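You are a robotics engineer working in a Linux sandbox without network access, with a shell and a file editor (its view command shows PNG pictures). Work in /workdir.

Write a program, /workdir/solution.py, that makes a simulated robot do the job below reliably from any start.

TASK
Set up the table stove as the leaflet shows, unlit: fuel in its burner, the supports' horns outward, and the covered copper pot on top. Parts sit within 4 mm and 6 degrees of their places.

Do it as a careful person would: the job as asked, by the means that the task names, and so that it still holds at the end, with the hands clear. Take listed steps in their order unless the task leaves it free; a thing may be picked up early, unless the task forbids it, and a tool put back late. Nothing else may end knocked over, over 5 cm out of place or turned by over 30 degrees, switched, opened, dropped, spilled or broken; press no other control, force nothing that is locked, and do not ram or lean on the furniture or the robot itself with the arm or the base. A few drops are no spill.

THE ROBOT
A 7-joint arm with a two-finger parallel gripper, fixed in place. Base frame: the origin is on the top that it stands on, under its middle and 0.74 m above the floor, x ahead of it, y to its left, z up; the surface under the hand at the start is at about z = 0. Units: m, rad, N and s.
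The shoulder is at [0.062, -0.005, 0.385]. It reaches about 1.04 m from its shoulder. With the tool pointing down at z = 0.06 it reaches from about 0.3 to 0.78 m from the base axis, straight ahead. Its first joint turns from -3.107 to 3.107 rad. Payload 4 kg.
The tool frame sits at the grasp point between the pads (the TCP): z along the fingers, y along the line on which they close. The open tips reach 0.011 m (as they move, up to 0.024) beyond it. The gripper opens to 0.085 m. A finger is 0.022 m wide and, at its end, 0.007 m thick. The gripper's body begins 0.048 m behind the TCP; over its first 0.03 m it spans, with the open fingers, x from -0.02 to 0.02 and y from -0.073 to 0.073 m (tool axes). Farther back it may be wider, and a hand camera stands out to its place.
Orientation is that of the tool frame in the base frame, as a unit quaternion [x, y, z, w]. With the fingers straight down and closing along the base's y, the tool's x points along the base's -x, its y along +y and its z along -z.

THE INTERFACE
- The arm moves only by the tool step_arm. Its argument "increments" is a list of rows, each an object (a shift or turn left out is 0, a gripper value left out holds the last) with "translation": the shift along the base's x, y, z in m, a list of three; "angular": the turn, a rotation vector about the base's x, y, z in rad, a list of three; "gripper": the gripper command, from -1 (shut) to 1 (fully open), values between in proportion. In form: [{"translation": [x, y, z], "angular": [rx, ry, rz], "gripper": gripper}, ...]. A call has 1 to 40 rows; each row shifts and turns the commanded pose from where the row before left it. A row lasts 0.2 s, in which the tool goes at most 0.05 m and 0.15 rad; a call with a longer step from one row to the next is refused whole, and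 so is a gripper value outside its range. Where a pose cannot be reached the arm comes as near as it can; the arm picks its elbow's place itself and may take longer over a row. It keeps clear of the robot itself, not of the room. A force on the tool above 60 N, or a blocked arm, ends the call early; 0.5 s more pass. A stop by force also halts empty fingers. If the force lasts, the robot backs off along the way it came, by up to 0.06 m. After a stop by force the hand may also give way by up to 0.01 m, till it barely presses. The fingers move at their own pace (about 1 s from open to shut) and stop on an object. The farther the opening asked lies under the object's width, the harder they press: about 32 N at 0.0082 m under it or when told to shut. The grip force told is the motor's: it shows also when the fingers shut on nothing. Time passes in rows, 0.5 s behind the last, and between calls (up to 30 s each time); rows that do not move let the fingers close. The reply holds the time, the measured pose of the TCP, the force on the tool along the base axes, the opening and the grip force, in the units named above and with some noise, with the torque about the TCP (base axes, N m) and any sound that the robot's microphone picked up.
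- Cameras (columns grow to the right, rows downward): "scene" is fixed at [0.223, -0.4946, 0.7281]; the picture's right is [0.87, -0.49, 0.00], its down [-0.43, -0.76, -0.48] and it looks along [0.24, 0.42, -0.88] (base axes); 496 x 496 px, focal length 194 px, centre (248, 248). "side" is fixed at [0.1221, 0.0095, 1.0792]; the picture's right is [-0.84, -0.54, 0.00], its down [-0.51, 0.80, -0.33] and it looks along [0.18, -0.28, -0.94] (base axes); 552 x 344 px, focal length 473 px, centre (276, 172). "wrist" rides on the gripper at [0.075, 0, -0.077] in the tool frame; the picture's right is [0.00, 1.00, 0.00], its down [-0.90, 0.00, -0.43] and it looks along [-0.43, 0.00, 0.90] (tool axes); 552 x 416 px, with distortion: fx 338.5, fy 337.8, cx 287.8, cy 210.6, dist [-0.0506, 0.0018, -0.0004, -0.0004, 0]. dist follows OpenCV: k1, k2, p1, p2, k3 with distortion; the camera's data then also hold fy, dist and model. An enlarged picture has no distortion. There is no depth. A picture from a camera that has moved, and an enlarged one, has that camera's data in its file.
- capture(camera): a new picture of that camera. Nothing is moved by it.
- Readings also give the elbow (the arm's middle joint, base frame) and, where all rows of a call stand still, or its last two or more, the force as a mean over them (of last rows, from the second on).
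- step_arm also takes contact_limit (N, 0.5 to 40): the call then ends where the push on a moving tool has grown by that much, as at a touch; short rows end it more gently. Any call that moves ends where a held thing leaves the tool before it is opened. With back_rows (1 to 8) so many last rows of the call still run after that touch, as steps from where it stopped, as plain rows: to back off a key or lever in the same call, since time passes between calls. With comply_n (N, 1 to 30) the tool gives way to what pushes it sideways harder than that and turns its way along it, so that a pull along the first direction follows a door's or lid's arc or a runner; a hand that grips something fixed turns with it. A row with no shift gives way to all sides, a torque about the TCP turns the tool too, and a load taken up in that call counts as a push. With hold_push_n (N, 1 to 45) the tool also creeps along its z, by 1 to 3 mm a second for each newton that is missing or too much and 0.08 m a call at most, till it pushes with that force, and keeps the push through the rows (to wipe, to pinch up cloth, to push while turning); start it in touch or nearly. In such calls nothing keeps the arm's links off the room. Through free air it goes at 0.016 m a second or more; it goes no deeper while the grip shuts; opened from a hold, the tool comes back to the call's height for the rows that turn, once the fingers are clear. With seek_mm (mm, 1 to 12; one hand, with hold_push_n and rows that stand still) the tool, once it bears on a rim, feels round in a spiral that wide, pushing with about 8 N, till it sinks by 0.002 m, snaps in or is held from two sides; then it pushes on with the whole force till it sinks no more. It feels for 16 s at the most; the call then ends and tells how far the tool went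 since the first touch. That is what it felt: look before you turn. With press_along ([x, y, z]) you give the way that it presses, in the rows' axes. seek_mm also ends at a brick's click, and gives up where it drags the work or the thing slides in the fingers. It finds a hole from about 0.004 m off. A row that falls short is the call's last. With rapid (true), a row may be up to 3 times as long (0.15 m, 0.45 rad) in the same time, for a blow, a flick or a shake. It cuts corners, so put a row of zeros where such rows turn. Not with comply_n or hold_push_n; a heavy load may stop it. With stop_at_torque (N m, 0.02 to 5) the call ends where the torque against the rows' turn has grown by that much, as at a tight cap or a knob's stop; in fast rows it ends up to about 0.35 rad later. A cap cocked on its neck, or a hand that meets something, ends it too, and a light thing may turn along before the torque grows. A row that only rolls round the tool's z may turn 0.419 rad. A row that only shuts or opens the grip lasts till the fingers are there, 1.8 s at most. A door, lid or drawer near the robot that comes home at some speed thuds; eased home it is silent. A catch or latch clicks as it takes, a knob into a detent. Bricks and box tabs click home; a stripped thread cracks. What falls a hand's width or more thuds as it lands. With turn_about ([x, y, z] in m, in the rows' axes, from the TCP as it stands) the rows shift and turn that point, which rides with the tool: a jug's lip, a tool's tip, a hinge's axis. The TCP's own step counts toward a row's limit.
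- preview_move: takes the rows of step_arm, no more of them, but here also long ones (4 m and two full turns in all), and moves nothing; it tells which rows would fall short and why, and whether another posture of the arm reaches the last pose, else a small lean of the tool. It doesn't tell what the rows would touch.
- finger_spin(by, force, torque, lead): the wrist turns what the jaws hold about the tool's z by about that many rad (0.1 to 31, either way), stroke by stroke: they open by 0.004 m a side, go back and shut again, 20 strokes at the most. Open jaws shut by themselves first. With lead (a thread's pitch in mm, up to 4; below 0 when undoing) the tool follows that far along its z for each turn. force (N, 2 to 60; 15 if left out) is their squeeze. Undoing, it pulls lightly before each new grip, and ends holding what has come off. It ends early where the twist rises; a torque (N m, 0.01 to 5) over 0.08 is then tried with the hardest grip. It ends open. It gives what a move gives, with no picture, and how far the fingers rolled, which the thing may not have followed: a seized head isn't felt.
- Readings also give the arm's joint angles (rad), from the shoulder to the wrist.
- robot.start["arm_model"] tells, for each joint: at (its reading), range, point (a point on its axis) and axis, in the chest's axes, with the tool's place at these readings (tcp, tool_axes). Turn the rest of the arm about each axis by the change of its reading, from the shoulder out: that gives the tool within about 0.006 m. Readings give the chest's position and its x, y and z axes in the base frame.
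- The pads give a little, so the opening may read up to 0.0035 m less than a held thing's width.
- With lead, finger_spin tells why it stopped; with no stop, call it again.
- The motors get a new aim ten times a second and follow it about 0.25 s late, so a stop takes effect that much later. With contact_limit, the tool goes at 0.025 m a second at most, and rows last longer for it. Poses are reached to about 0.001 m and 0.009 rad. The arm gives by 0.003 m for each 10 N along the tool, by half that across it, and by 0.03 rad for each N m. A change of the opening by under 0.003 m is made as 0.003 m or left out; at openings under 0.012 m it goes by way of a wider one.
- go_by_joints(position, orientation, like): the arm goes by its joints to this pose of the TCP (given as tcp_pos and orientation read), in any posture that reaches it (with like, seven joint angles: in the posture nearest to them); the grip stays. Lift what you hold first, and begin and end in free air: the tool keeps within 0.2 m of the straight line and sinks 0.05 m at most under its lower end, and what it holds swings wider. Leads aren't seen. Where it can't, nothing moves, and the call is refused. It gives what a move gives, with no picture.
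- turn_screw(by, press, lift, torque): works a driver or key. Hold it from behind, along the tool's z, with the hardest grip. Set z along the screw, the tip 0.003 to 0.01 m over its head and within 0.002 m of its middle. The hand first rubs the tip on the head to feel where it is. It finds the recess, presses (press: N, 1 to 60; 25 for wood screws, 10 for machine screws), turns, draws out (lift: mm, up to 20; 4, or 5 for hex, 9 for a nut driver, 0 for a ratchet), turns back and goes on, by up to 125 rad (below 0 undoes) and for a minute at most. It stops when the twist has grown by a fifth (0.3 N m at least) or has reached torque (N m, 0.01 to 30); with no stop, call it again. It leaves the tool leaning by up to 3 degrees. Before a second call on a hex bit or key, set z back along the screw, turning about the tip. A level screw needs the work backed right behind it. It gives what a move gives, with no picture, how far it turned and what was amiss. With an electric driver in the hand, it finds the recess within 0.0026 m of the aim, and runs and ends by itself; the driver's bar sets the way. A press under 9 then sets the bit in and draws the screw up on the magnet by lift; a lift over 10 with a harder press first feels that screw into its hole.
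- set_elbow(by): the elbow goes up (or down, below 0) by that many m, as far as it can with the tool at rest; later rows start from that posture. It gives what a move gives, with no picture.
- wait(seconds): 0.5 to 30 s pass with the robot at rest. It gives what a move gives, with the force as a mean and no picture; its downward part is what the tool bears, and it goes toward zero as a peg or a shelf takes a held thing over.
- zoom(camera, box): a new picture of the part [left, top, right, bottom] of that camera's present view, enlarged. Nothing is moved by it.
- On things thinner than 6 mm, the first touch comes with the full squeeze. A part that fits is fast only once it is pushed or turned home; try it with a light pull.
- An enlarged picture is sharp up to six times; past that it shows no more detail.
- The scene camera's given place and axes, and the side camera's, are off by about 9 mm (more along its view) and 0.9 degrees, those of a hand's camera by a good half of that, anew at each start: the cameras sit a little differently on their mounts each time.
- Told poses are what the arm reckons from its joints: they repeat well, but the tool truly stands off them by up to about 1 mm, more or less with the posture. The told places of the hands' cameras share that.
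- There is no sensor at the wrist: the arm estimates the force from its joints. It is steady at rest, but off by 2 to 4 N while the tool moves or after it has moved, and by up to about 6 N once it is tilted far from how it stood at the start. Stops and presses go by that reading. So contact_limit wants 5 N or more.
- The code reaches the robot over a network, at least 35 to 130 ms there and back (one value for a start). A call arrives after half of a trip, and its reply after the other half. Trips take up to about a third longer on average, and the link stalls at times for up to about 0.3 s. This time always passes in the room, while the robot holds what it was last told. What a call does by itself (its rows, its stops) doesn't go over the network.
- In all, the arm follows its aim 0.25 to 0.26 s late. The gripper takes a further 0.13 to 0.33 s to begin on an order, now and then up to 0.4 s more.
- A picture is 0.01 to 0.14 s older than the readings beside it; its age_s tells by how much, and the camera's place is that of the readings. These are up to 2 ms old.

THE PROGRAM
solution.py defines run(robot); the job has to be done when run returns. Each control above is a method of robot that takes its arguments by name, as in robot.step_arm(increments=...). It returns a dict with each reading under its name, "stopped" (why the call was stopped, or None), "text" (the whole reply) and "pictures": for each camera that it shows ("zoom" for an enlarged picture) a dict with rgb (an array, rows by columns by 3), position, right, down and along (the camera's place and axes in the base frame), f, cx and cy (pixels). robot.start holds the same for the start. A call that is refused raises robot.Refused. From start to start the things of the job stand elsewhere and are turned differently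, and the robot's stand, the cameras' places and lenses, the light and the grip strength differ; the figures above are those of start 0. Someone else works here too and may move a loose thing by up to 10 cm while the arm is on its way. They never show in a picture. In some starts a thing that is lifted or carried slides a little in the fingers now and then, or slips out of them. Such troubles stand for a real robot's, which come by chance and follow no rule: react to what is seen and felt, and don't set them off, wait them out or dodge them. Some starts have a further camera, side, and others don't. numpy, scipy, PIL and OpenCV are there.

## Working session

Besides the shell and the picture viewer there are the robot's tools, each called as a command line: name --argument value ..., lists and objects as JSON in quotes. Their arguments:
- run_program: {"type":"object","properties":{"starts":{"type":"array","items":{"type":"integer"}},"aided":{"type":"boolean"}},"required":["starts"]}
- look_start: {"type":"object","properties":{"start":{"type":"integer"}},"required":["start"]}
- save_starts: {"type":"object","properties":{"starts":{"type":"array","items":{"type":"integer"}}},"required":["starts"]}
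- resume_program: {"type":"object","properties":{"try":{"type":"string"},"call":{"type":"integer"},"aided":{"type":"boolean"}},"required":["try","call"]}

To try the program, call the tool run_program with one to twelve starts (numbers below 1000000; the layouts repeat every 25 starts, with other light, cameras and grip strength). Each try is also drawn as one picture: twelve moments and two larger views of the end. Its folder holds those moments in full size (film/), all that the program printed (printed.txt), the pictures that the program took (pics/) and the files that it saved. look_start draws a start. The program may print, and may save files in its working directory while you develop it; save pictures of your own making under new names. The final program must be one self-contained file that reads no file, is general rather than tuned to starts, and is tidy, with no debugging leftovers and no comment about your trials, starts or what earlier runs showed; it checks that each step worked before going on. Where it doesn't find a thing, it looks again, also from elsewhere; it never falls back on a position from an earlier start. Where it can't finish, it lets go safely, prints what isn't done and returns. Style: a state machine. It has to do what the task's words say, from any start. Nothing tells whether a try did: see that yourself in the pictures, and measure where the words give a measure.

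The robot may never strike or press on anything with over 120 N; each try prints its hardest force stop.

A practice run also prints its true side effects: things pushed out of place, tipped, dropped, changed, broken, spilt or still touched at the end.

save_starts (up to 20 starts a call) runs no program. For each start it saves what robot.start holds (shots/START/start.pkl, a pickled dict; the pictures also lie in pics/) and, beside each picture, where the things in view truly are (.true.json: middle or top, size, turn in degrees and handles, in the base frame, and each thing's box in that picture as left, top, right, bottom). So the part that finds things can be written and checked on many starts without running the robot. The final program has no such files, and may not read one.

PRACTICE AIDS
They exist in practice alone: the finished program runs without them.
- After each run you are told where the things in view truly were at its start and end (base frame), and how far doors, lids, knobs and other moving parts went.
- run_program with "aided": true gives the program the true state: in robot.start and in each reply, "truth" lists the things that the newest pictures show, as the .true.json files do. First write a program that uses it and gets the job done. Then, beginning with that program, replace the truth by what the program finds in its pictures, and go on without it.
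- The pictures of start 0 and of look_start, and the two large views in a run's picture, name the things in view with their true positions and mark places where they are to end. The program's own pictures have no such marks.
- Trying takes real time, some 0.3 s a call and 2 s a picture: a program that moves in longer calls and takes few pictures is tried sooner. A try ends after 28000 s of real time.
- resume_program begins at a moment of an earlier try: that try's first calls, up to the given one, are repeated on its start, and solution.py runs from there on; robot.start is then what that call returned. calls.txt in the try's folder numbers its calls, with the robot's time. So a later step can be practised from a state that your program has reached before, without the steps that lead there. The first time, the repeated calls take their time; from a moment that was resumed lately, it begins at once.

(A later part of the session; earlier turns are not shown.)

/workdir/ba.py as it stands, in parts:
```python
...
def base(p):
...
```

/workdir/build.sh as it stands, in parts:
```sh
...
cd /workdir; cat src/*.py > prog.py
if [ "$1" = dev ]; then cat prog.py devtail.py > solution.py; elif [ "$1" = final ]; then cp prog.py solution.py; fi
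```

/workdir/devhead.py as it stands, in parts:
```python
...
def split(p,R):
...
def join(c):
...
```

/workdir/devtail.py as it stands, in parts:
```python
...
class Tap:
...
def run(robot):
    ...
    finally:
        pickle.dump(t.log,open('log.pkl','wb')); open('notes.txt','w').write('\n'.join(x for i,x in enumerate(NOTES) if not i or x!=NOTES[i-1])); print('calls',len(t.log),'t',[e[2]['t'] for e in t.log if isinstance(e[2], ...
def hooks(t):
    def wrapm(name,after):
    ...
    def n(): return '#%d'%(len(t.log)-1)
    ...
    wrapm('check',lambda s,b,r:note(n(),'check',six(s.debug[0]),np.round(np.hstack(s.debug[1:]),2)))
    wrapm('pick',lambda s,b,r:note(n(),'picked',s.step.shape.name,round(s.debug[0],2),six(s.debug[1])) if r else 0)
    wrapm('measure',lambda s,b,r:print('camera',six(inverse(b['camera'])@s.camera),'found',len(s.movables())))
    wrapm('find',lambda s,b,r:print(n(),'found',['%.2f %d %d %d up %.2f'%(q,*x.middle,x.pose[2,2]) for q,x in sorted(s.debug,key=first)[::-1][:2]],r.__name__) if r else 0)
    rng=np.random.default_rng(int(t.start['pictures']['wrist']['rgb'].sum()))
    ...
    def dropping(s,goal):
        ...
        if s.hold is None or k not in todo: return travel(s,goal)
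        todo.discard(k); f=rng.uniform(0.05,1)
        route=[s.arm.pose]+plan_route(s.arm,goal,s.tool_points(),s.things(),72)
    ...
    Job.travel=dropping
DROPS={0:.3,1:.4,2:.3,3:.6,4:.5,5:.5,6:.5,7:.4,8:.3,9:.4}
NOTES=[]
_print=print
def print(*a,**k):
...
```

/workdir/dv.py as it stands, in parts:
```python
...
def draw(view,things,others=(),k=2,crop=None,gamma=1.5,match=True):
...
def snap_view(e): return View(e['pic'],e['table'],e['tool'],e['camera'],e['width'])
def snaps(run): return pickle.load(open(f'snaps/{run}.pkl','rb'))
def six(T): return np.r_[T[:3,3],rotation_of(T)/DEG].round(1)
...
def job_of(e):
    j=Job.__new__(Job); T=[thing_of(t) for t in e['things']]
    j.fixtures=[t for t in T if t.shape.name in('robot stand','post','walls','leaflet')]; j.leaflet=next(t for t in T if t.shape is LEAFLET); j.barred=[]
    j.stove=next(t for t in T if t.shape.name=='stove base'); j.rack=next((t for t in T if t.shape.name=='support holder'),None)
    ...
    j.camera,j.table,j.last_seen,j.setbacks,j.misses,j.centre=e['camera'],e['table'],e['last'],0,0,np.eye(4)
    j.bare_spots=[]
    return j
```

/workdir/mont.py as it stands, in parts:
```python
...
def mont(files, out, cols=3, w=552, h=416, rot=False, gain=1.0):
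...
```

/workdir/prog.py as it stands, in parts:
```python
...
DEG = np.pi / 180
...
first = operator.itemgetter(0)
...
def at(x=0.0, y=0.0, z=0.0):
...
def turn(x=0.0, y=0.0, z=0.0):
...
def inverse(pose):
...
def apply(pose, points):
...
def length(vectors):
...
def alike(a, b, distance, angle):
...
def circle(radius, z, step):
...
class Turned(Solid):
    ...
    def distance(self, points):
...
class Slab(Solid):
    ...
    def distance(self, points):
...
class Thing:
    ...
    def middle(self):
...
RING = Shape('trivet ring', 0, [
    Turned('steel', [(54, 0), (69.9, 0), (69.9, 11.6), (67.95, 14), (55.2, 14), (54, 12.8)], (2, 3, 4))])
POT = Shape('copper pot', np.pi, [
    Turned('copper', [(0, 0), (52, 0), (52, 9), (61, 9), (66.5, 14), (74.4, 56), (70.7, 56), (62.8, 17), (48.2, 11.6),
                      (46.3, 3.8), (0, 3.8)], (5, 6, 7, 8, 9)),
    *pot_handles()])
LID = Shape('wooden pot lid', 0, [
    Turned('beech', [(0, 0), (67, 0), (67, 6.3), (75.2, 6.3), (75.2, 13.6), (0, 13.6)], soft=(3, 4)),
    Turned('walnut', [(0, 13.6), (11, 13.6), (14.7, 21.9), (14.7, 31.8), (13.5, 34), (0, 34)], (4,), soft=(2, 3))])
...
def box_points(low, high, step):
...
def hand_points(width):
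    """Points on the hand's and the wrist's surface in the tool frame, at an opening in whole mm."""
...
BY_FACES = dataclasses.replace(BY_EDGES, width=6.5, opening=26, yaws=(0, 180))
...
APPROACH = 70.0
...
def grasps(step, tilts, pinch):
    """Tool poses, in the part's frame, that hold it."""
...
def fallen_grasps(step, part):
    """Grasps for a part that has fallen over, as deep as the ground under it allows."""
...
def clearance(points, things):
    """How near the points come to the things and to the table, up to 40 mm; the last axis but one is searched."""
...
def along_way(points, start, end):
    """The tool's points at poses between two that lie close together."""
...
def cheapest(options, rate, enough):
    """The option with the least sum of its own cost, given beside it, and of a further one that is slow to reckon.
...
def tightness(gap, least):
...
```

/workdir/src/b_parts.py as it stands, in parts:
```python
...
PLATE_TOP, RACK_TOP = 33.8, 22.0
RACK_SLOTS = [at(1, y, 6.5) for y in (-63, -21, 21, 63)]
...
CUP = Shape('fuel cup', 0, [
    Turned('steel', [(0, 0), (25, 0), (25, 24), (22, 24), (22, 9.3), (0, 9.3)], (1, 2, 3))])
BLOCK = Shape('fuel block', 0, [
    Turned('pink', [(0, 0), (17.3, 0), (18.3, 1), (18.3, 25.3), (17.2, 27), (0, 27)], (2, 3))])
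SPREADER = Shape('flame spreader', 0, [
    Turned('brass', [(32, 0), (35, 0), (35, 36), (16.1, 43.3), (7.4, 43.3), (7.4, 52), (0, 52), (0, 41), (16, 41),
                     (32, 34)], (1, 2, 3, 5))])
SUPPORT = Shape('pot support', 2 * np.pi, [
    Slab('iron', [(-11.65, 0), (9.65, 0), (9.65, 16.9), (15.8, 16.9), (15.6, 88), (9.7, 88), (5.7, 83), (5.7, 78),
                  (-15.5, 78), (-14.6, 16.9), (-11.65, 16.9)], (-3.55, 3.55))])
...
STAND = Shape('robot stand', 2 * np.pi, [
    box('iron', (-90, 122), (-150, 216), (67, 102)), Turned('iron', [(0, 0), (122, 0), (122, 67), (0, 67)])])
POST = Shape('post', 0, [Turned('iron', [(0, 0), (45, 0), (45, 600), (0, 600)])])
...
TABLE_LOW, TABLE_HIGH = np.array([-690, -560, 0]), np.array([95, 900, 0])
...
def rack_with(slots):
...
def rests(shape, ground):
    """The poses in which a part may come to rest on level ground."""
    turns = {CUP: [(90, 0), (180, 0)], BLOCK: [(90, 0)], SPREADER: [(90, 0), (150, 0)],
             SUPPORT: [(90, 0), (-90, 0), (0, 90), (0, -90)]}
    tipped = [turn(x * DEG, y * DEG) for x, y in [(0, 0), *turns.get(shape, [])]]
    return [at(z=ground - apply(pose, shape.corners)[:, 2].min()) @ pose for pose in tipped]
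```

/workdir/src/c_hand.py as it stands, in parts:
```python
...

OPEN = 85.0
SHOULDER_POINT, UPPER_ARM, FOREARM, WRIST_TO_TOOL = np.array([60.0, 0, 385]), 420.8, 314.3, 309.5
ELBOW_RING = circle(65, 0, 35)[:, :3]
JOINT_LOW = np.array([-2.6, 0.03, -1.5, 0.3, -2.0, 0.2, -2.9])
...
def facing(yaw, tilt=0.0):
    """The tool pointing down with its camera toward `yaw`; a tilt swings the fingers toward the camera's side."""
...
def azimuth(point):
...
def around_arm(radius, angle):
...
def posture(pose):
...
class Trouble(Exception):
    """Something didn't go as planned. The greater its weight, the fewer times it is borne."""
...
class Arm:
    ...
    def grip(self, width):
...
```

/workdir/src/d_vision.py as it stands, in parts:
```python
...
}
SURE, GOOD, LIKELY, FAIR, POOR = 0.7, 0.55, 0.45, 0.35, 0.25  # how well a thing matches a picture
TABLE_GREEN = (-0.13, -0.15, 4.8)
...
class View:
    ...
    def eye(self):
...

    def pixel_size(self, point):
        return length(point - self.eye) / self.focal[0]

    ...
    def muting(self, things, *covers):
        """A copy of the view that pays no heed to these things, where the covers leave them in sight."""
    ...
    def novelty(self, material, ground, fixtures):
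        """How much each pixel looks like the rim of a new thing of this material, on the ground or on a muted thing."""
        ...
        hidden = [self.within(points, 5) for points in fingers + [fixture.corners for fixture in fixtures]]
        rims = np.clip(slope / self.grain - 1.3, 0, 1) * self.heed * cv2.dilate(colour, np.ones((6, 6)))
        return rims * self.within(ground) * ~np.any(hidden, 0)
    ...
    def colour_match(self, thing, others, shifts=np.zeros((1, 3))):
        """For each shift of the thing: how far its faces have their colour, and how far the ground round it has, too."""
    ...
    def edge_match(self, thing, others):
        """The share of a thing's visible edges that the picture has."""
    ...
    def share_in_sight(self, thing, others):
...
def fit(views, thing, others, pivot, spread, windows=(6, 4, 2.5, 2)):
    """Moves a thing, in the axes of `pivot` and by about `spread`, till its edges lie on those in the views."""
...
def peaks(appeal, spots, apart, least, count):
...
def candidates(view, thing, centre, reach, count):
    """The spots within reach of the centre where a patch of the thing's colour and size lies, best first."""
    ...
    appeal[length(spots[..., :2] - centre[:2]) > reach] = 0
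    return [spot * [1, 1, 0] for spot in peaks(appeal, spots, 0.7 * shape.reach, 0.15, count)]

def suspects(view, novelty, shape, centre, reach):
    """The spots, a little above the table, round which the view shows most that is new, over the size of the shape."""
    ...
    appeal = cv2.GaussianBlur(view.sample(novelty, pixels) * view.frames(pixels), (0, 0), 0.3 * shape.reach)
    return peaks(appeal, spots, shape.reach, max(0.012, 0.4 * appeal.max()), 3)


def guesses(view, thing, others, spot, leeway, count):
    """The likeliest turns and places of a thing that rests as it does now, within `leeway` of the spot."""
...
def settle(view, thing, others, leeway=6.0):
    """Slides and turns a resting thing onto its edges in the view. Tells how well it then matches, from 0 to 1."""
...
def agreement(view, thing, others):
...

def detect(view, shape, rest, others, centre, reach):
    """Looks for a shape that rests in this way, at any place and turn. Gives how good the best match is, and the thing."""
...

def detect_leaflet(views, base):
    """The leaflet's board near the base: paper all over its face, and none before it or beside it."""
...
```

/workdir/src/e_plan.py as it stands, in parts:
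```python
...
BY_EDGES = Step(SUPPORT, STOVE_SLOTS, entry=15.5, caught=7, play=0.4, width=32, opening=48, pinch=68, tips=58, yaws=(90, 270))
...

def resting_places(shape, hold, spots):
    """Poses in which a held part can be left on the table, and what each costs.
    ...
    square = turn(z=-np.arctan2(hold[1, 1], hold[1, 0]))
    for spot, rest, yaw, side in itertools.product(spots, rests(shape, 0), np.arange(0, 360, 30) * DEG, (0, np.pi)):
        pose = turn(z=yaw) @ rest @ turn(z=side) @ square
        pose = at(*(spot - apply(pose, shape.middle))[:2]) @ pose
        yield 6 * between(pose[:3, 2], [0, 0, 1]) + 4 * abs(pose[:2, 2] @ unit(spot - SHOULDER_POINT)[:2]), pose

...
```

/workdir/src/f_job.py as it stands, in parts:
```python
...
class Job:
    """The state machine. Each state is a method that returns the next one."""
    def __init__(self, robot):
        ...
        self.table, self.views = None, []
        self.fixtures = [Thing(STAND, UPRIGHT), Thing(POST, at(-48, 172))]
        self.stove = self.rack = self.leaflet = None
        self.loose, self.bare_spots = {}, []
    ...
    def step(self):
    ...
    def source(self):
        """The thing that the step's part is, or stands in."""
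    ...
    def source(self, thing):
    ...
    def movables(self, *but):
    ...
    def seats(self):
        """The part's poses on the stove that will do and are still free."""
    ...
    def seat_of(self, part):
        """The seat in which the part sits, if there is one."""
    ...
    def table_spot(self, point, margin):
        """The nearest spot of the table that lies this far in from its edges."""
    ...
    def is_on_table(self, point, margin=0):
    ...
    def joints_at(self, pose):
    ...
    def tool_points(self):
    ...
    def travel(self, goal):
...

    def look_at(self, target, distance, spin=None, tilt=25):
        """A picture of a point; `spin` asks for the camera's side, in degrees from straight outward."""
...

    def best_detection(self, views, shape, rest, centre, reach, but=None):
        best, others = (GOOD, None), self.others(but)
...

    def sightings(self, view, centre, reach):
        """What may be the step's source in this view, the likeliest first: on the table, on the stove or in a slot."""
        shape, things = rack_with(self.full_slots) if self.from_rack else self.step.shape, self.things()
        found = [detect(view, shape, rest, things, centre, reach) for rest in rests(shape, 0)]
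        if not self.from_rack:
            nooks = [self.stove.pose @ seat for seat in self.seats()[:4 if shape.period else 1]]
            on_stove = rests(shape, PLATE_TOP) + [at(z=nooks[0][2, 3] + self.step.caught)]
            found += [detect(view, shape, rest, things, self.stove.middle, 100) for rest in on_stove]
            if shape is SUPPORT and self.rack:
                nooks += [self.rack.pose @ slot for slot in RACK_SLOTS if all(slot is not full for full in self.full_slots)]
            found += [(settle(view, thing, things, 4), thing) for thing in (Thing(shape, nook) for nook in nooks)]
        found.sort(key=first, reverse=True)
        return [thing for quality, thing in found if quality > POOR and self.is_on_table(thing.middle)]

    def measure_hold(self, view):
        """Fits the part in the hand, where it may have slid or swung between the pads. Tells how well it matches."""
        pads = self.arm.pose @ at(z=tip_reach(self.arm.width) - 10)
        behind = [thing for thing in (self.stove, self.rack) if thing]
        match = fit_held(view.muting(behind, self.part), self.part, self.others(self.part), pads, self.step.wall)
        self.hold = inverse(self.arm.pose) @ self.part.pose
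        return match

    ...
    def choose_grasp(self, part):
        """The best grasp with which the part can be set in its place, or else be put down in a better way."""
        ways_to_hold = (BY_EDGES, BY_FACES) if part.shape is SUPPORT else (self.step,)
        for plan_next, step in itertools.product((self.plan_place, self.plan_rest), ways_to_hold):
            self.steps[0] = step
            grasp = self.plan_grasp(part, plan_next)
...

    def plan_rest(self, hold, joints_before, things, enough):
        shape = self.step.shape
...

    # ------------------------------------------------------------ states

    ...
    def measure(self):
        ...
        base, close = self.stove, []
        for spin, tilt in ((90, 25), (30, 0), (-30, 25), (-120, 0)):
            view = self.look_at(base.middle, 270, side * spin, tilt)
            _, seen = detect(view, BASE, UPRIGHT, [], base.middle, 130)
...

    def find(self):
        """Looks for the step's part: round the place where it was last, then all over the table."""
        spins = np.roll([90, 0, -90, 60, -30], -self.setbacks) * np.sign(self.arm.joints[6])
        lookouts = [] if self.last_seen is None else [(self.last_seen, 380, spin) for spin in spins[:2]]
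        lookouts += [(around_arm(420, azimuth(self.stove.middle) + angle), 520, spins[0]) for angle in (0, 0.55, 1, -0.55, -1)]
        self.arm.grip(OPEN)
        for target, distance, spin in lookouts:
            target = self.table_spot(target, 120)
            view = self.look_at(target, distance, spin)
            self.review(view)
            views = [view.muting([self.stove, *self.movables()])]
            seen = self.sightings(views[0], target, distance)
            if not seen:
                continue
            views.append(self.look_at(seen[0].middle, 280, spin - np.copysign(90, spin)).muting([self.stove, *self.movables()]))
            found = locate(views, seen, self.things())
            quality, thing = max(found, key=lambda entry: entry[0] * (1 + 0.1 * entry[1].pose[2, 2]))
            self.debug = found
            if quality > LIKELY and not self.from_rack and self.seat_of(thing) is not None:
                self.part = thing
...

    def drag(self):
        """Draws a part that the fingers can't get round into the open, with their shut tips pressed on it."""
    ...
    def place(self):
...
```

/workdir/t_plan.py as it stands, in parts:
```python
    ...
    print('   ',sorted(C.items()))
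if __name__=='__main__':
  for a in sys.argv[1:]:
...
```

View /workdir/v/a.png

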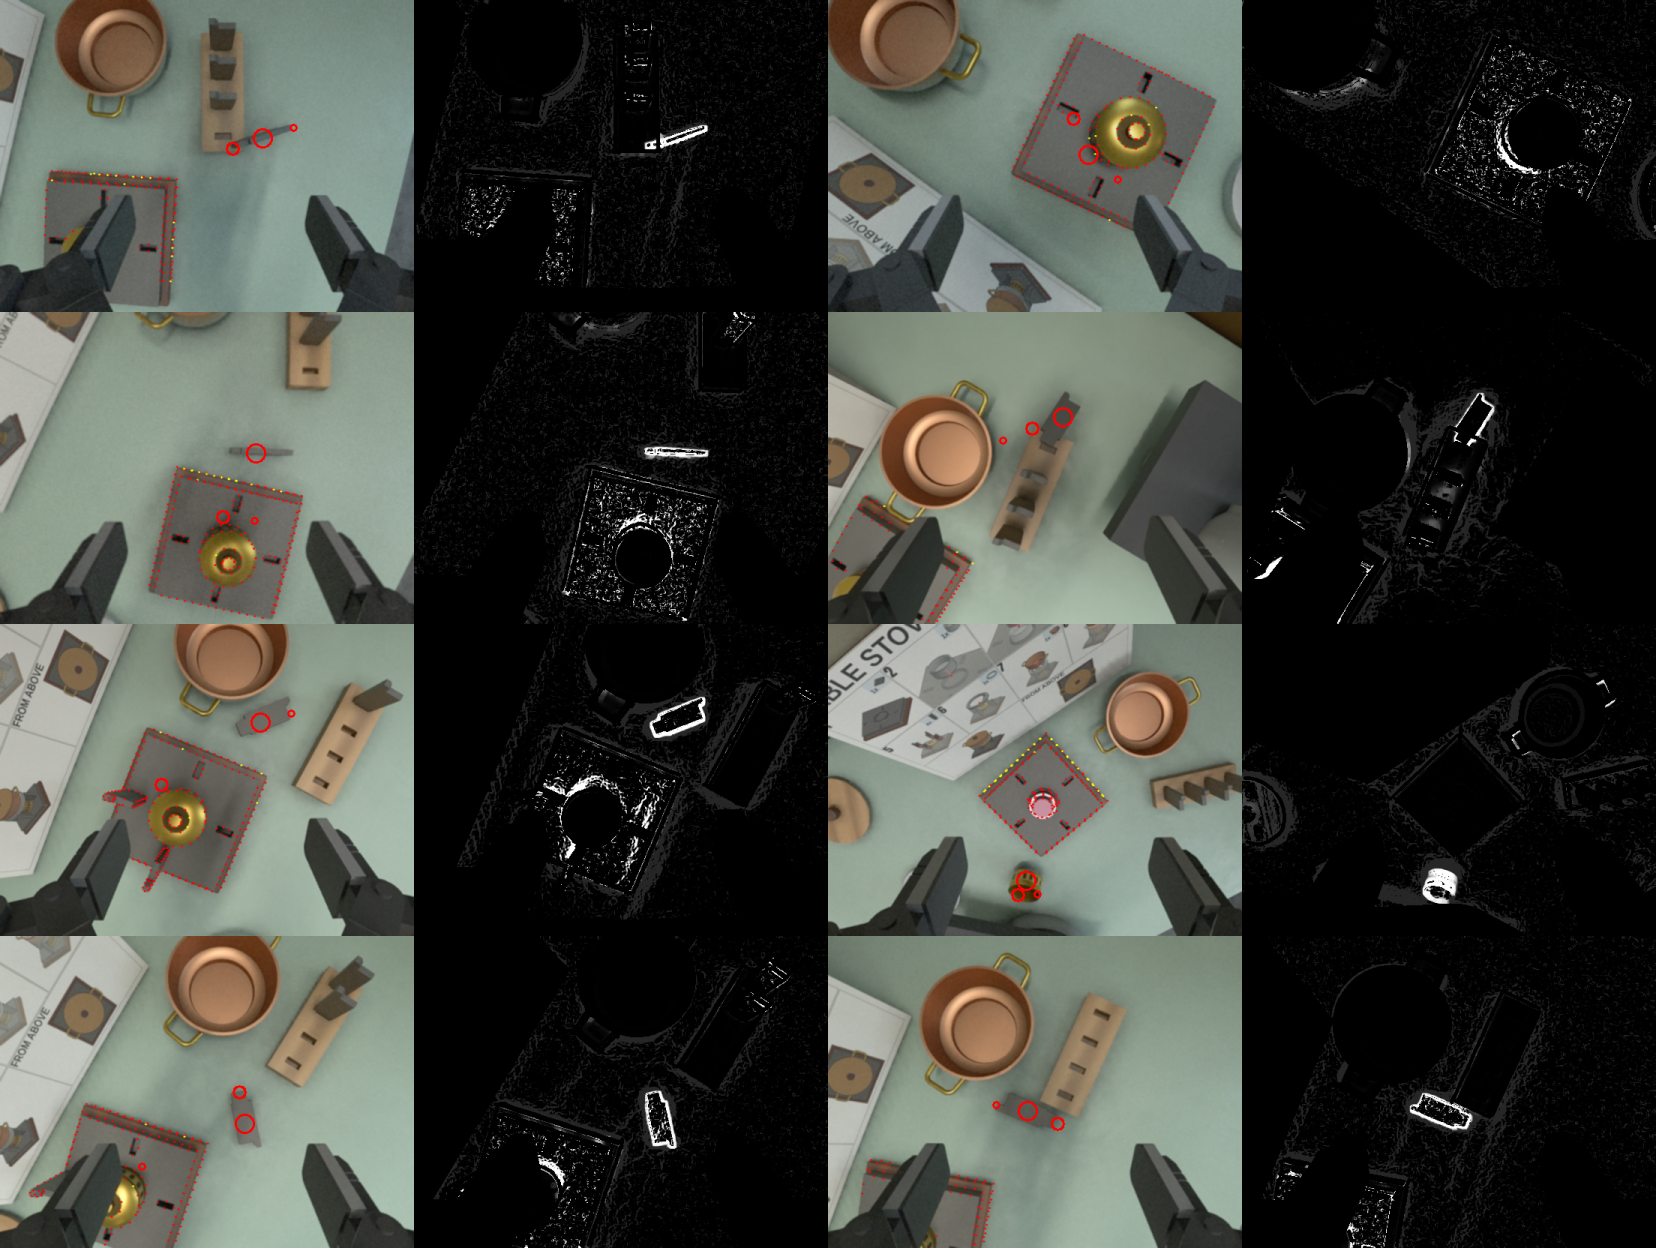

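```bash
cd /workdir && python - <<'E'
from sub import *
sub('b_parts.py','''    turns = {CUP: [(90, 0), (180, 0)], BLOCK: [(90, 0)], SPREADER: [(90, 0), (150, 0)],
             SUPPORT: [(90, 0), (-90, 0), (0, 90), (0, -90)]}
''','''    turns = {CUP: [(90, 0), (180, 0)], BLOCK: [(90, 0)], SPREADER: [(90, 0), (150, 0)], SUPPORT: [(90, 0), (0, 90)]}
''')
sub('d_vision.py',"np.clip(slope / self.grain - 1.3, 0, 1)","np.clip(slope / self.grain / 2 - 1, 0, 1)")
sub('d_vision.py','''    def pixel_size(self, point):
''','''    def in_line(self, point, height):
        """The point at this height that the picture shows at the same place."""
        return point + (self.eye - point) * (height - point[2]) / (self.eye[2] - point[2])

    def pixel_size(self, point):
''')
sub('d_vision.py','''    return peaks(appeal, spots, shape.reach, max(0.012, 0.4 * appeal.max()), 3)
''','''    appeal[appeal < cv2.dilate(appeal, np.ones((5, 5)))] = 0
    return peaks(appeal, spots, shape.reach, max(0.015, 0.4 * appeal.max()), 3)
''')
between('d_vision.py','def detect(view','def detect_leaflet','''def examine(view, shape, rest, others, spots, leeway):
    """Looks near the spots for a shape that rests in this way, at any turn. Gives how good the best match is, and the thing."""
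    best = 0, None
    for spot in spots:
        for pose in guesses(view, Thing(shape, rest), others, spot * [1, 1, 0], leeway * shape.reach, 2):
            thing = Thing(shape, pose)
            quality = settle(view, thing, others, max(shape.reach / 12, 3))
            quality *= min(view.share_in_sight(thing, others) / 0.6, 1)
            if quality > best[0]:
                best = quality, thing
        if best[0] > SURE:
            break
    return best


def detect(view, shape, rest, others, centre, reach):
    return examine(view, shape, rest, others, candidates(view, Thing(shape, rest), centre, reach, 3), 0.4)


def locate(views, sightings, others):
    """Fits what single views suggest to them all: resting as it was seen or, if that is plainly better, leaning.

    Gives how well each trial matches, and the thing.
    """

    def refined(thing, leaning, windows=(9, 6, 4, 2.5, 2)):
        spread = [8, 8, 10, 0.25, 0.25, 0.15] if leaning else [6, 6, 0, 0, 0, 0.15]
        trial = fit(views, Thing(thing.shape, thing.pose), others, at(*thing.middle), spread, windows)
        gap = min(trial.bottom, *(other.distance(trial.corners).min() for other in others))
        doubt = 0.07 * leaning + 0.03 * max(abs(gap) - 2, 0)
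        return np.mean([agreement(view, trial, others) for view in views]) - doubt, trial, leaning

    def tipped(view, thing, axes, lift=0):
        pose = at(*thing.middle) @ axes @ at(*-thing.middle) @ thing.pose
        height = thing.middle[2] + thing.bottom - Thing(thing.shape, pose).bottom + lift
        return Thing(thing.shape, at(*view.in_line(thing.middle, height) - thing.middle) @ pose)

    found = [refined(thing, False) for _, _, thing in sightings]
    if max(found, key=first)[0] < SURE:
        leans = [(turn(*0.35 * direction), 0) for direction in circle(1, 0, 1)[:, :3]] + [(UPRIGHT, 0), (UPRIGHT, 20)]
        found += [refined(tipped(view, thing, *lean), True) for _, view, thing in sightings[:4] for lean in leans]
    _, best, leaning = max(found, key=first)
    if best.shape is SUPPORT:
        found += [refined(tipped(views[0], best, turn(*np.pi * axis)), leaning, (4, 2.5, 2)) for axis in best.pose[:3, :3].T]
    return [entry[:2] for entry in found]


''')
sub('d_vision.py',"    return [spot * [1, 1, 0] for spot in peaks(appeal, spots, 0.7 * shape.reach, 0.15, count)]","    return peaks(appeal, spots, 0.7 * shape.reach, 0.15, count)")
between('f_job.py','''    def sightings(self''','''    def measure_hold(''','''    def sightings(self, view, centre, reach):
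        """What may be the step's source in a view: on the table, on the stove or in a slot. The likeliest comes first."""
        shape, things, found = rack_with(self.full_slots) if self.from_rack else self.step.shape, self.things(), []
        poses = rests(shape, 0)
        if not self.from_rack:
            nooks = [self.stove.pose @ seat for seat in self.seats()[:4 if shape.period else 1]]
            poses += rests(shape, PLATE_TOP) + [at(z=nooks[0][2, 3] + self.step.caught)]
            if shape is SUPPORT and self.rack:
                nooks += [self.rack.pose @ slot for slot in RACK_SLOTS if all(slot is not full for full in self.full_slots)]
            found += [(settle(view, thing, things, 4), thing) for thing in (Thing(shape, nook) for nook in nooks)]
        table = apply(self.leaflet.pose, box_points(TABLE_LOW + [15, 15, 0], TABLE_HIGH, 60))
        new = suspects(view, view.novelty(shape.material, table, [self.stand, self.leaflet]), shape, centre, reach)
        for resting in (Thing(shape, pose) for pose in poses):
            spots = [] if shape is SUPPORT else candidates(view, resting, centre, reach, 3)
            spots += [view.in_line(spot, resting.middle[2]) for spot in new]
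            spots = [spot for spot in spots if self.is_on_table(spot)
                     and (resting.bottom < 1 or length((spot - self.stove.middle)[:2]) < 110)]
            found.append(examine(view, shape, resting.pose, things, spots, 0.5))
        return sorted(((quality, view, thing) for quality, thing in found if quality > FAINT), key=first, reverse=True)

''')
sub('f_job.py','''        self.fixtures = [Thing(STAND, UPRIGHT), Thing(POST, at(-48, 172))]
''','''        self.stand = Thing(STAND, UPRIGHT)
        self.fixtures = [self.stand, Thing(POST, at(-48, 172))]
''')
sub('f_job.py','''            views.append(self.look_at(seen[0].middle, 280, spin - np.copysign(90, spin)).muting([self.stove, *self.movables()]))
            found = locate(views, seen, self.things())
''','''            spot = seen[0][2].middle
            views.append(self.look_at(spot, 280, spin - np.copysign(90, spin)).muting([self.stove, *self.movables()]))
            found = locate(views, sorted(seen + self.sightings(views[1], spot, 60), key=first, reverse=True), self.things())
''')
sub('d_vision.py',"SURE, GOOD, LIKELY, FAIR, POOR = 0.7, 0.55, 0.45, 0.35, 0.25","SURE, GOOD, LIKELY, FAIR, POOR, FAINT = 0.7, 0.55, 0.45, 0.35, 0.25, 0.18")
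s=open('dv.py').read()
s=s.replace("j.barred=[]","j.barred=[]; j.stand=j.fixtures[0]")
open('dv.py','w').write(s)
E
./build.sh; cat > t_find.py <<'E'
from dv import *
import os
if os.path.exists('v/a.png'): os.remove('v/a.png')
I=[]
def find_offline(run,p,S=None,quiet=False):
    S=S or {e['i']:e for e in snaps(run)}; F=[i for i in S if S[i]['state']=='find']
    i=min(f for f in F if f>=int(p.split('+')[0])); k=int(p.split('+')[1]) if '+' in p else F[F.index(i)+1]
    e=S[i]; j=job_of(e); V=[snap_view(x).muting([j.stove,*j.movables()]) for x in (e,S[k])]; t0=time.time()
    seen=j.sightings(V[0],j.last_seen*[1,1,0],380)
    print(run,i,k,[(round(float(q),2),t.middle.round().astype(int).tolist()) for q,_,t in seen[:3]],len(seen),'%.1fs'%(time.time()-t0))
    if not seen: return j,None,V
    seen=sorted(seen+j.sightings(V[1],seen[0][2].middle,60),key=first,reverse=True)
    R=sorted(locate(V,seen,j.things()),key=first,reverse=True); U=[]
    for q,t in R:
        if len(U)<(1 if quiet else 2) and not any(alike(t.pose,u.pose,8,.3) for u in U): U.append(t); print('   ',round(q,2),t.middle.round(),t.pose[2,:3].round(2),[(round(float(x.edge_match(t,j.things())),2),round(float(x.colour_match(t,j.things())[0][0]),2)) for x in V],'%.1fs'%(time.time()-t0))
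    return j,R[0][1],V
if __name__=='__main__':
  for a in sys.argv[1:]:
    run,ii=a.split(':'); S={e['i']:e for e in snaps(run)}
    if not ii: print(run,[i for i in S if S[i]['state']=='find']); continue
    for p in ii.split(','):
        j,t,V=find_offline(run,p,S)
        if t: I+=[draw(x,[t],j.things(),k=3,crop=50) for x in V]; pickle.dump((run,p,t.pose),open(f'snaps/pose_{run}_{p}.pk','wb'))
  if I: mont(I,'v/a.png',4 if len(I)<9 else 6,270,270)
E
python t_find.py 016_start201:154 016_start202:121+125,125+127 016_start206:92 016_start212:129+132 016_start210:169 016_start204:129,218 016_start208:186+188 2>&1 | cut -c1-200
```

```text
016_start201 154 157 [(0.69, [18, -248, 4]), (0.25, [35, -238, 16]), (0.24, [37, -238, 44])] 3 8.0s
    0.72 [  20. -249.   22.] [ 0.11  0.96 -0.26] [(0.79, 0.94), (0.79, 0.95)] 13.8s
    0.57 [  20. -250.   23.] [-0.1  -0.96 -0.27] [(0.68, 0.88), (0.6, 0.89)] 13.8s
016_start202 121 125 [(0.77, [502, -357, 16]), (0.59, [508, -329, 44]), (0.22, [494, -356, 4])] 3 2.0s
    0.7 [ 506. -351.   22.] [ 0.92 -0.16 -0.36] [(0.85, 0.81), (0.88, 0.79)] 7.6s
    0.67 [ 505. -353.   22.] [-0.92 -0.16  0.37] [(0.81, 0.84), (0.79, 0.74)] 7.6s
016_start202 125 127 [(0.63, [501, -360, 16]), (0.47, [509, -344, 44]), (0.27, [498, -355, 4])] 3 2.0s
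    0.62 [ 504. -347.   33.] [-0.92 -0.05 -0.38] [(0.78, 0.77), (0.6, 0.75)] 7.3s
    0.61 [ 505. -356.   23.] [-0.96  0.17 -0.22] [(0.75, 0.76), (0.62, 0.76)] 7.3s
016_start206 92 95 [(0.63, [203, 71, 26]), (0.57, [207, 70, 35]), (0.42, [194, 71, 26])] 3 5.4s
    0.73 [203.  71.  26.] [ 0.    0.5  -0.87] [(0.64, 0.63), (0.86, 0.71)] 9.6s
    0.51 [208.  69.  35.] [0. 1. 0.] [(0.6, 0.62), (0.49, 0.64)] 9.7s
016_start212 129 132 [(0.72, [554, 165, 16]), (0.55, [537, 195, 44]), (0.21, [561, 168, 4])] 3 2.0s
    0.7 [551. 169.  15.] [1. 0. 0.] [(0.58, 0.81), (0.82, 0.82)] 7.7s
    0.66 [552. 168.  16.] [ 1.  0. -0.] [(0.53, 0.81), (0.8, 0.82)] 7.7s
016_start210 169 172 [(0.71, [243, -608, 4]), (0.46, [235, -594, 16]), (0.35, [235, -587, 44])] 3 2.1s
    0.85 [ 241. -607.    4.] [0. 1. 0.] [(0.79, 0.95), (0.92, 0.9)] 4.8s
    0.77 [ 242. -607.    4.] [ 0. -1.  0.] [(0.77, 0.91), (0.76, 0.88)] 4.8s
016_start204 129 131 [(0.77, [545, 237, 4]), (0.52, [542, 249, 16]), (0.42, [548, 261, 44])] 3 1.8s
    0.75 [547. 236.   4.] [0. 1. 0.] [(0.74, 0.95), (0.77, 0.93)] 4.0s
    0.71 [547. 236.   4.] [ 0. -1.  0.] [(0.71, 0.91), (0.72, 0.91)] 4.1s
016_start204 218 221 [(0.91, [607, 264, 4]), (0.48, [619, 252, 16]), (0.31, [621, 240, 44])] 3 1.7s
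    0.91 [607. 264.   4.] [0. 1. 0.] [(0.91, 0.95), (0.92, 0.94)] 4.1s
    0.72 [606. 264.   4.] [ 0. -1.  0.] [(0.73, 0.91), (0.71, 0.89)] 4.1s
Traceback (most recent call last):
  File "/workdir/t_find.py", line 19, in <module>
    run,ii=a.split(':'); S={e['i']:e for e in snaps(run)}
                                              ~~~~~^^^^^
  File "/workdir/dv.py", line 51, in snaps
    def snaps(run): return pickle.load(open(f'snaps/{run}.pkl','rb'))
                                       ~~~~^^^^^^^^^^^^^^^^^^^^^^^^^
FileNotFoundError: [Errno 2] No such file or directory: 'snaps/016_start208.pkl'
```

```bash
cd /workdir && python - <<'E'
from sub import *
between('f_job.py','''    def look_at(self''','''    def best_detection(''','''    def look_at(self, target, distance, spin=None, slant=0):
        """A picture of a point. In degrees, `spin` asks for the camera's side from straight outward, `slant` from plumb."""
        options, things = [], self.things()
        for own_spin, own_slant in itertools.product(range(-150, 151, 30), (-25, -13, 0, 13, 25, 37)):
            turned = facing(azimuth(target) + own_spin * DEG, (CAMERA_LEAN - own_slant) * DEG)
            camera = turned @ self.camera
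            pose = at(*(target - distance * (camera[:3, 2] - 0.08 * camera[:3, 1]) - camera[:3, 3])) @ turned
            joints = self.joints_at(pose)
            if joints is not None:
                cost = 0.5 * np.abs(joints - self.arm.joints).max() if spin is None else abs(own_spin - spin) / 30
                hidden = clearance(target - np.outer(np.arange(35, distance, 8), camera[:3, 2]), things) < 6
                options.append((cost + abs(own_slant - slant) / 12 + 2 * abs(joints[2]) + 2.5 * hidden, pose))
        pose, _ = cheapest(options, lambda pose: tightness(clearance(apply(pose, self.tool_points()), things), 30), 4)
        if pose is None:
            raise Trouble('no place to look from')
        self.travel(pose)
        return self.look()

''')
sub('c_hand.py','''OPEN = 85.0
''','''OPEN = 85.0
CAMERA_LEAN = 25  # degrees, toward the fingers
''')
sub('f_job.py','''        for spin, tilt in ((90, 25), (30, 0), (-30, 25), (-120, 0)):
            view = self.look_at(base.middle, 270, side * spin, tilt)''','''        for spin, slant in ((90, 0), (30, 25), (-30, 0), (-120, 25)):
            view = self.look_at(base.middle, 270, side * spin, slant)''')
between('f_job.py','''    def find(self):''','''    def drag(self''','''    def find(self):
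        """Looks for the step's part: round the place where it was last, then all over the table."""
        spins = np.roll([90, 0, -90, 60, -30], -self.setbacks) * np.sign(self.arm.joints[6])
        lookouts = [] if self.last_seen is None else [(self.last_seen, 380, spin) for spin in spins[:2]]
        lookouts += [(around_arm(420, azimuth(self.stove.middle) + angle), 520, spins[0]) for angle in (0, 0.55, 1, -0.55, -1)]
        self.arm.grip(OPEN)
        for target, distance, spin in lookouts:
            view = self.look_at(self.table_spot(target, 120), distance, spin)
            self.review(view)
            thing = self.inspect(view, target, distance)
            if thing and not self.from_rack and self.seat_of(thing) is not None:
                self.part = thing
                return self.tick_off
            if thing:
                self.source = thing
                return self.pick
        raise Trouble(f'the {self.step.shape.name} is not to be seen', 3)

''')
sub('f_job.py','''    def measure_hold(''','''    def inspect(self, view, centre, reach):
        """Looks closely, from two sides, at what is likeliest to be the step's source. Gives that source, if it is."""
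        known = [self.stove, *self.movables()]
        views = [view.muting(known)]
        seen = self.sightings(views[0], centre, reach)
        if not seen:
            return None
        spot = seen[0][2].middle
        for spin in np.array([60, -60]) * np.sign(self.arm.joints[6]):
            views.append(self.look_at(spot, 260, spin, 37).muting(known))
            seen += self.sightings(views[-1], spot, 70)
        found = locate(views, sorted(seen, key=first, reverse=True)[:8], self.things())
        quality, thing = max(found, key=lambda entry: entry[0] * (1 + 0.05 * entry[1].pose[2, 2]))
        self.debug = found
        return thing if quality > LIKELY else None

    def measure_hold(''')
sub('d_vision.py','''        return np.mean([agreement(view, trial, others) for view in views]) - doubt, trial, leaning
''','''        weights = [view.share_in_sight(trial, others) + 0.2 for view in views]
        return np.average([agreement(view, trial, others) for view in views], weights=weights) - doubt, trial, leaning
''')
s=open('devtail.py').read()
a=s.index("    wrapm('find'"); b=s.index("\n",a)
s=s[:a]+"""    wrapm('inspect',lambda s,b,r,*a:print(n(),'found' if r else 'not found',['%.2f %d %d %d up %.2f %.2f %.2f'%(q,*x.middle,*x.pose[2,:3]) for q,x in sorted(s.debug,key=first)[::-1][:1]]) if s.debug is not b.get('debug') else 0)
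    look=Job.look
    def parts(x):
        return x.shape.name,x.pose.copy(),[(S.name,m.pose) for m in x.shape.solids if isinstance(m,Moved) for S in (CUP,BLOCK,SPREADER,SUPPORT,RING,POT,LID) if m.solid is S.solids[0]]
    def snapping(s):
        v=look(s); fr=__import__('sys')._getframe(1); caller=fr.f_code.co_name
        if caller=='look_at': caller=fr.f_back.f_code.co_name
        SNAPS.append(dict(i=len(t.log)-1,state=caller,tool=s.arm.pose,width=s.arm.width,camera=s.camera,table=s.table,step=s.step.shape.name if s.steps else None,sw=s.step.width,full=list(s.full_slots),last=s.last_seen,
            things=[parts(x) for x in s.things()],hold=s.hold,part=None if s.part is None else s.part.pose.copy(),joints=s.arm.joints,bare=list(s.bare_spots)))
        return v
    Job.look=snapping; Job.debug=None"""+s[b:]
s=s.replace("s.debug is not b.get('debug')","s.debug is not b.get('debug')")
s=s.replace("pickle.dump(t.log,open('log.pkl','wb'));","pickle.dump(t.log,open('log.pkl','wb')); pickle.dump(SNAPS,open('snaps.pkl','wb'));")
s=s.replace("NOTES=[]\n","NOTES=[];SNAPS=[]\n")
s=s.replace("s.step.shape.name,round(s.debug[0],2),six(s.debug[1])) if r else 0)","s.step.shape.name,round(s.debug[0],2),six(s.debug[1])) if r==s.place else print(n(),'no grasp') if r else 0)")
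s=s.replace("f=rng.uniform(0.05,1)","f=rng.uniform(0.05,1)**1.7")
s=s.replace("DROPS={0:.3,1:.4,2:.3,3:.6,4:.5,5:.5,6:.5,7:.4,8:.3,9:.4}","DROPS={0:.15,1:.15,2:.2,3:.6,4:.5,5:.5,6:.6,7:.3,8:.3,9:.3}")
open('devtail.py','w').write(s)
s=open('dv.py').read()
s=s.replace("def snaps(run): return pickle.load(open(f'snaps/{run}.pkl','rb'))","""def snaps(run):
    import os
    if not os.path.exists(f'runs/{run}/snaps.pkl'): return pickle.load(open(f'snaps/{run}.pkl','rb'))
    S=pickle.load(open(f'runs/{run}/snaps.pkl','rb')); L=pickle.load(open(f'runs/{run}/log.pkl','rb'))
    for e in S: e['pic']=L[e['i']][2]['pictures']['wrist']
    return S""")
s=s.replace("j.bare_spots=[]","j.bare_spots=e.get('bare',[])\n    if e.get('sw')==BY_FACES.width: j.steps[0]=BY_FACES")
open('dv.py','w').write(s)
E
./build.sh dev; cat > t_plan.py <<'E'
from dv import *
import glob
def tell(j,part):
    j.source=part; t0=time.time()
    if not j.bare_spots: j.bare_spots=[part.middle*[1,1,0],apply(j.stove.pose,np.array([-190,40,0]))]
    g=j.choose_grasp(part)
    if g is not None:
        p=part.pose@g; J=posture(p); seat,_=j.plan_place(inverse(g),J,j.things(part),5); rest,_=j.plan_rest(inverse(g),J,j.things(part),8)
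        print('   grasp w',j.step.width,'tilt',round(np.arccos(-p[2,2])/DEG),'pad z',apply(g,np.array([0,0,10])).round(),'place' if seat is not None else 'rest %s'%rest[2,:3].round(1),'%.1fs'%(time.time()-t0))
    t0=time.time(); d=j.plan_drag(part); print('   drag',None if d is None else (six(d[0]),d[1].round()),'%.1fs'%(time.time()-t0))
if __name__=='__main__':
  for f in sorted(glob.glob('snaps/pose_*.pk')):
    run,p,pose=pickle.load(open(f,'rb')); S={e['i']:e for e in snaps(run)}; e=S[min(i for i in S if S[i]['state']=='find' and i>=int(p.split('+')[0]))]
    j=job_of(e); print(run,p); tell(j,Thing(j.step.shape,pose))
E
python t_find.py 015_start109: ; python t_plan.py
```

```text
015_start109 [123, 125, 130, 132, 137, 139, 144, 146, 151, 153, 158, 160, 162, 167, 169, 174, 176, 181, 183]
016_start201 154
   grasp w 32 tilt 16 pad z [ 1. 12. 66.] rest [0. 1. 0.] 0.3s
   drag (array([  20.3, -255.7,   52.2, -119.3,  119.3,   15.7]), array([-59., -12.,   0.])) 0.2s
016_start202 121+125
   grasp w 6.5 tilt 52 pad z [ 4. -0. 36.] place 0.4s
   drag (array([ 505.6, -350.8,   63.2,  173.9,  -46.6,   -0. ]), array([-59., -12.,   0.])) 0.3s
016_start202 125+127
   drag (array([ 504. , -347.4,   73.2,    0. ,  180. ,    0. ]), array([-59., -12.,   0.])) 0.3s
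016_start204 129
   grasp w 32 tilt 0 pad z [ 0. 11. 51.] rest [0. 1. 0.] 0.8s
   drag (array([546.5, 236.3,  31.2, 180. ,   0. ,   0. ]), array([-30., -52.,   0.])) 0.3s
016_start204 218
   grasp w 32 tilt 0 pad z [-0. 11. 51.] rest [0. 1. 0.] 0.6s
   drag (array([607.1, 263.7,  31.2, 180. ,   0. ,   0. ]), array([-49., -35.,   0.])) 0.3s
016_start206 92
   grasp w 70 tilt 30 pad z [-0. -4. 15.] rest [0. 1. 0.] 0.6s
   drag (array([213.1,  77.3,  35.5, 161.1,  43.2, -43.2]), array([19., 57.,  0.])) 0.3s
016_start210 169
   drag (array([ 241.3, -607.2,   31.2,  173.9,  -46.6,   -0. ]), array([-30., -52.,   0.])) 0.6s
016_start212 129+132
   grasp w 6.5 tilt 45 pad z [ 4. -0. 71.] place 0.6s
   drag (array([551.3, 168.6,  55.2, 180. ,   0. ,   0. ]), array([ 40., -45.,   0.])) 0.3s
```

```bash
cd /workdir && python - <<'E'
from sub import *
sub('f_job.py','''        """The best grasp with which the part can be set in its place, or else be put down in a better way."""
        ways_to_hold = (BY_EDGES, BY_FACES) if part.shape is SUPPORT else (self.step,)
        for plan_next, step in itertools.product((self.plan_place, self.plan_rest), ways_to_hold):
''','''        """The best grasp with which the part can be set in its place, or else stood upright, or else laid down anew."""
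        aims = self.plan_place, functools.partial(self.plan_rest, upright=True), self.plan_rest
        for plan_next, step in itertools.product(aims, (BY_EDGES, BY_FACES) if part.shape is SUPPORT else (self.step,)):
''')
between('f_job.py','''    def plan_rest(self''','''    # ------------------------------------------------------------ states''','''    def plan_rest(self, hold, joints_before, things, enough, upright=False):
        shape = self.step.shape
        spots = [spot for spot in self.bare_spots[-4:]
                 if all(thing.distance(spot + circle(shape.reach, 12, 10)[:, :3]).min() > 8 for thing in things)]
        places = resting_places(shape, rests(shape, 0)[:1 if upright else None], hold, spots)
        return self.plan_release(places, 45, hold, joints_before, things, enough)

''')
sub('e_plan.py',"def resting_places(shape, hold, spots):","def resting_places(shape, ways, hold, spots):")
sub('e_plan.py',"itertools.product(spots, rests(shape, 0), ","itertools.product(spots, ways, ")
sub('e_plan.py',"yield 6 * between(","yield 10 * between(")
E
./build.sh dev; python t_plan.py | grep -v drag
```

```text
016_start201 154
   grasp w 32 tilt 16 pad z [ 1. 12. 66.] rest [0. 1. 0.] 0.4s
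016_start202 121+125
   grasp w 6.5 tilt 52 pad z [ 4. -0. 36.] place 0.4s
016_start202 125+127
016_start204 129
   grasp w 32 tilt 0 pad z [ 0. 11. 51.] rest [0. 1. 0.] 1.1s
016_start204 218
   grasp w 32 tilt 0 pad z [-0. 11. 51.] rest [0. 1. 0.] 0.8s
016_start206 92
   grasp w 70 tilt 30 pad z [-0. -4. 15.] rest [0. 1. 0.] 0.9s
016_start210 169
016_start212 129+132
   grasp w 6.5 tilt 45 pad z [ 4. -0. 71.] place 0.6s
```

```bash
cd /workdir && cat > t_why.py <<'E'
from dv import *
import collections
def why(j,part):
  j.source=part; things=j.things(); others=j.things(part)
  if not j.bare_spots: j.bare_spots=[part.middle*[1,1,0],apply(j.stove.pose,np.array([-190,40,0]))]
  for step in (BY_EDGES,BY_FACES) if part.shape is SUPPORT else (j.step,):
    j.steps[0]=step; C=collections.Counter()
    for g in (grasps(step,step.tilts,step.pinch) if part.pose[2,2]>.85 else fallen_grasps(step,part)):
        p=part.pose@g; J=j.joints_at(p); tl=int(round(np.arccos(-g[2,2])/DEG/15)*15)
        if J is None: C[tl,'ik']+=1; continue
        way=along_way(hand_points(round(step.opening)),p@at(z=-APPROACH),p)
        if posture(p@at(z=-APPROACH)) is None or posture(at(z=60)@p) is None: C[tl,'ik2']+=1; continue
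        c=clearance(way,things).min()
        if c<1.5: C[tl,'hit '+('table' if way[...,2].min()==c else min(things,key=lambda t:t.distance(way.reshape(-1,3)).min()).shape.name)+' %.0f'%c]+=1; continue
        C[tl,'place' if j.plan_place(inverse(g),J,others,1)[0] is not None else 'stand' if j.plan_rest(inverse(g),J,others,1,True)[0] is not None else 'rest' if j.plan_rest(inverse(g),J,others,1)[0] is not None else 'nowhere']+=1
    print('   ',step.width,' '.join('%d:%s*%d'%(*k,v) for k,v in sorted(C.items())))
if __name__=='__main__':
  for a in sys.argv[1:]:
    run,p,pose=pickle.load(open(f'snaps/pose_{a}.pk','rb')); S={e['i']:e for e in snaps(run)}; e=S[min(i for i in S if S[i]['state']=='find' and i>=int(p.split('+')[0]))]
    j=job_of(e); print(run,p,pose[:3,2]); why(j,Thing(j.step.shape,pose))
E
python t_why.py 016_start204_129 016_start204_218 016_start210_169 016_start202_125+127
```

```text
016_start204 129 [-0.71 -0.7   0.  ]
    32 30:ik*3 45:ik*6 60:ik*6 75:rest*6 90:rest*6 105:rest*6 120:hit copper pot -0*1 120:hit copper pot -2*1 120:ik2*2 120:rest*2 135:ik*6 150:ik*3
    6.5 
016_start204 218 [-0.01  1.    0.  ]
    32 30:ik*3 45:ik*6 60:hit copper pot -1*2 60:hit support holder -8*2 60:ik2*2 75:hit copper pot -1*2 75:hit copper pot -2*2 75:hit support holder -8*2 90:hit copper pot -0*2 90:hit support holder -8*2 90:rest*2 105:hit copper pot -1*2 105:hit support holder -8*2 105:rest*2 120:hit support holder -8*2 120:hit support holder 1*2 120:rest*2 135:hit support holder -1*2 135:hit support holder -8*2 135:rest*2 150:hit support holder -1*1 150:hit support holder -5*1 150:hit support holder -8*1
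    6.5 
016_start210 169 [-0.7  -0.72  0.  ]
    32 30:ik*3 45:ik*6 60:ik*4 60:ik2*2 75:hit copper pot -2*6 90:hit copper pot -2*6 105:hit copper pot -2*6 120:hit copper pot -2*4 120:hit copper pot -3*2 135:hit copper pot -2*3 135:hit stove base -11*3 150:hit stove base -10*1 150:hit stove base -3*1 150:hit stove base -9*1
    6.5 
016_start202 125+127 [-0.21 -0.9  -0.38]
    32 
    6.5 60:ik*6 75:ik2*2 75:nowhere*4 90:nowhere*6 105:nowhere*6 120:nowhere*6 135:hit support holder 0*2 135:hit support holder 1*2 135:nowhere*2 150:hit support holder -0*2 150:hit support holder 0*2 150:hit support holder 1*2 165:hit pot support -4*1 165:hit stove base -6*1 165:hit support holder -2*2 165:hit support holder 1*1
```

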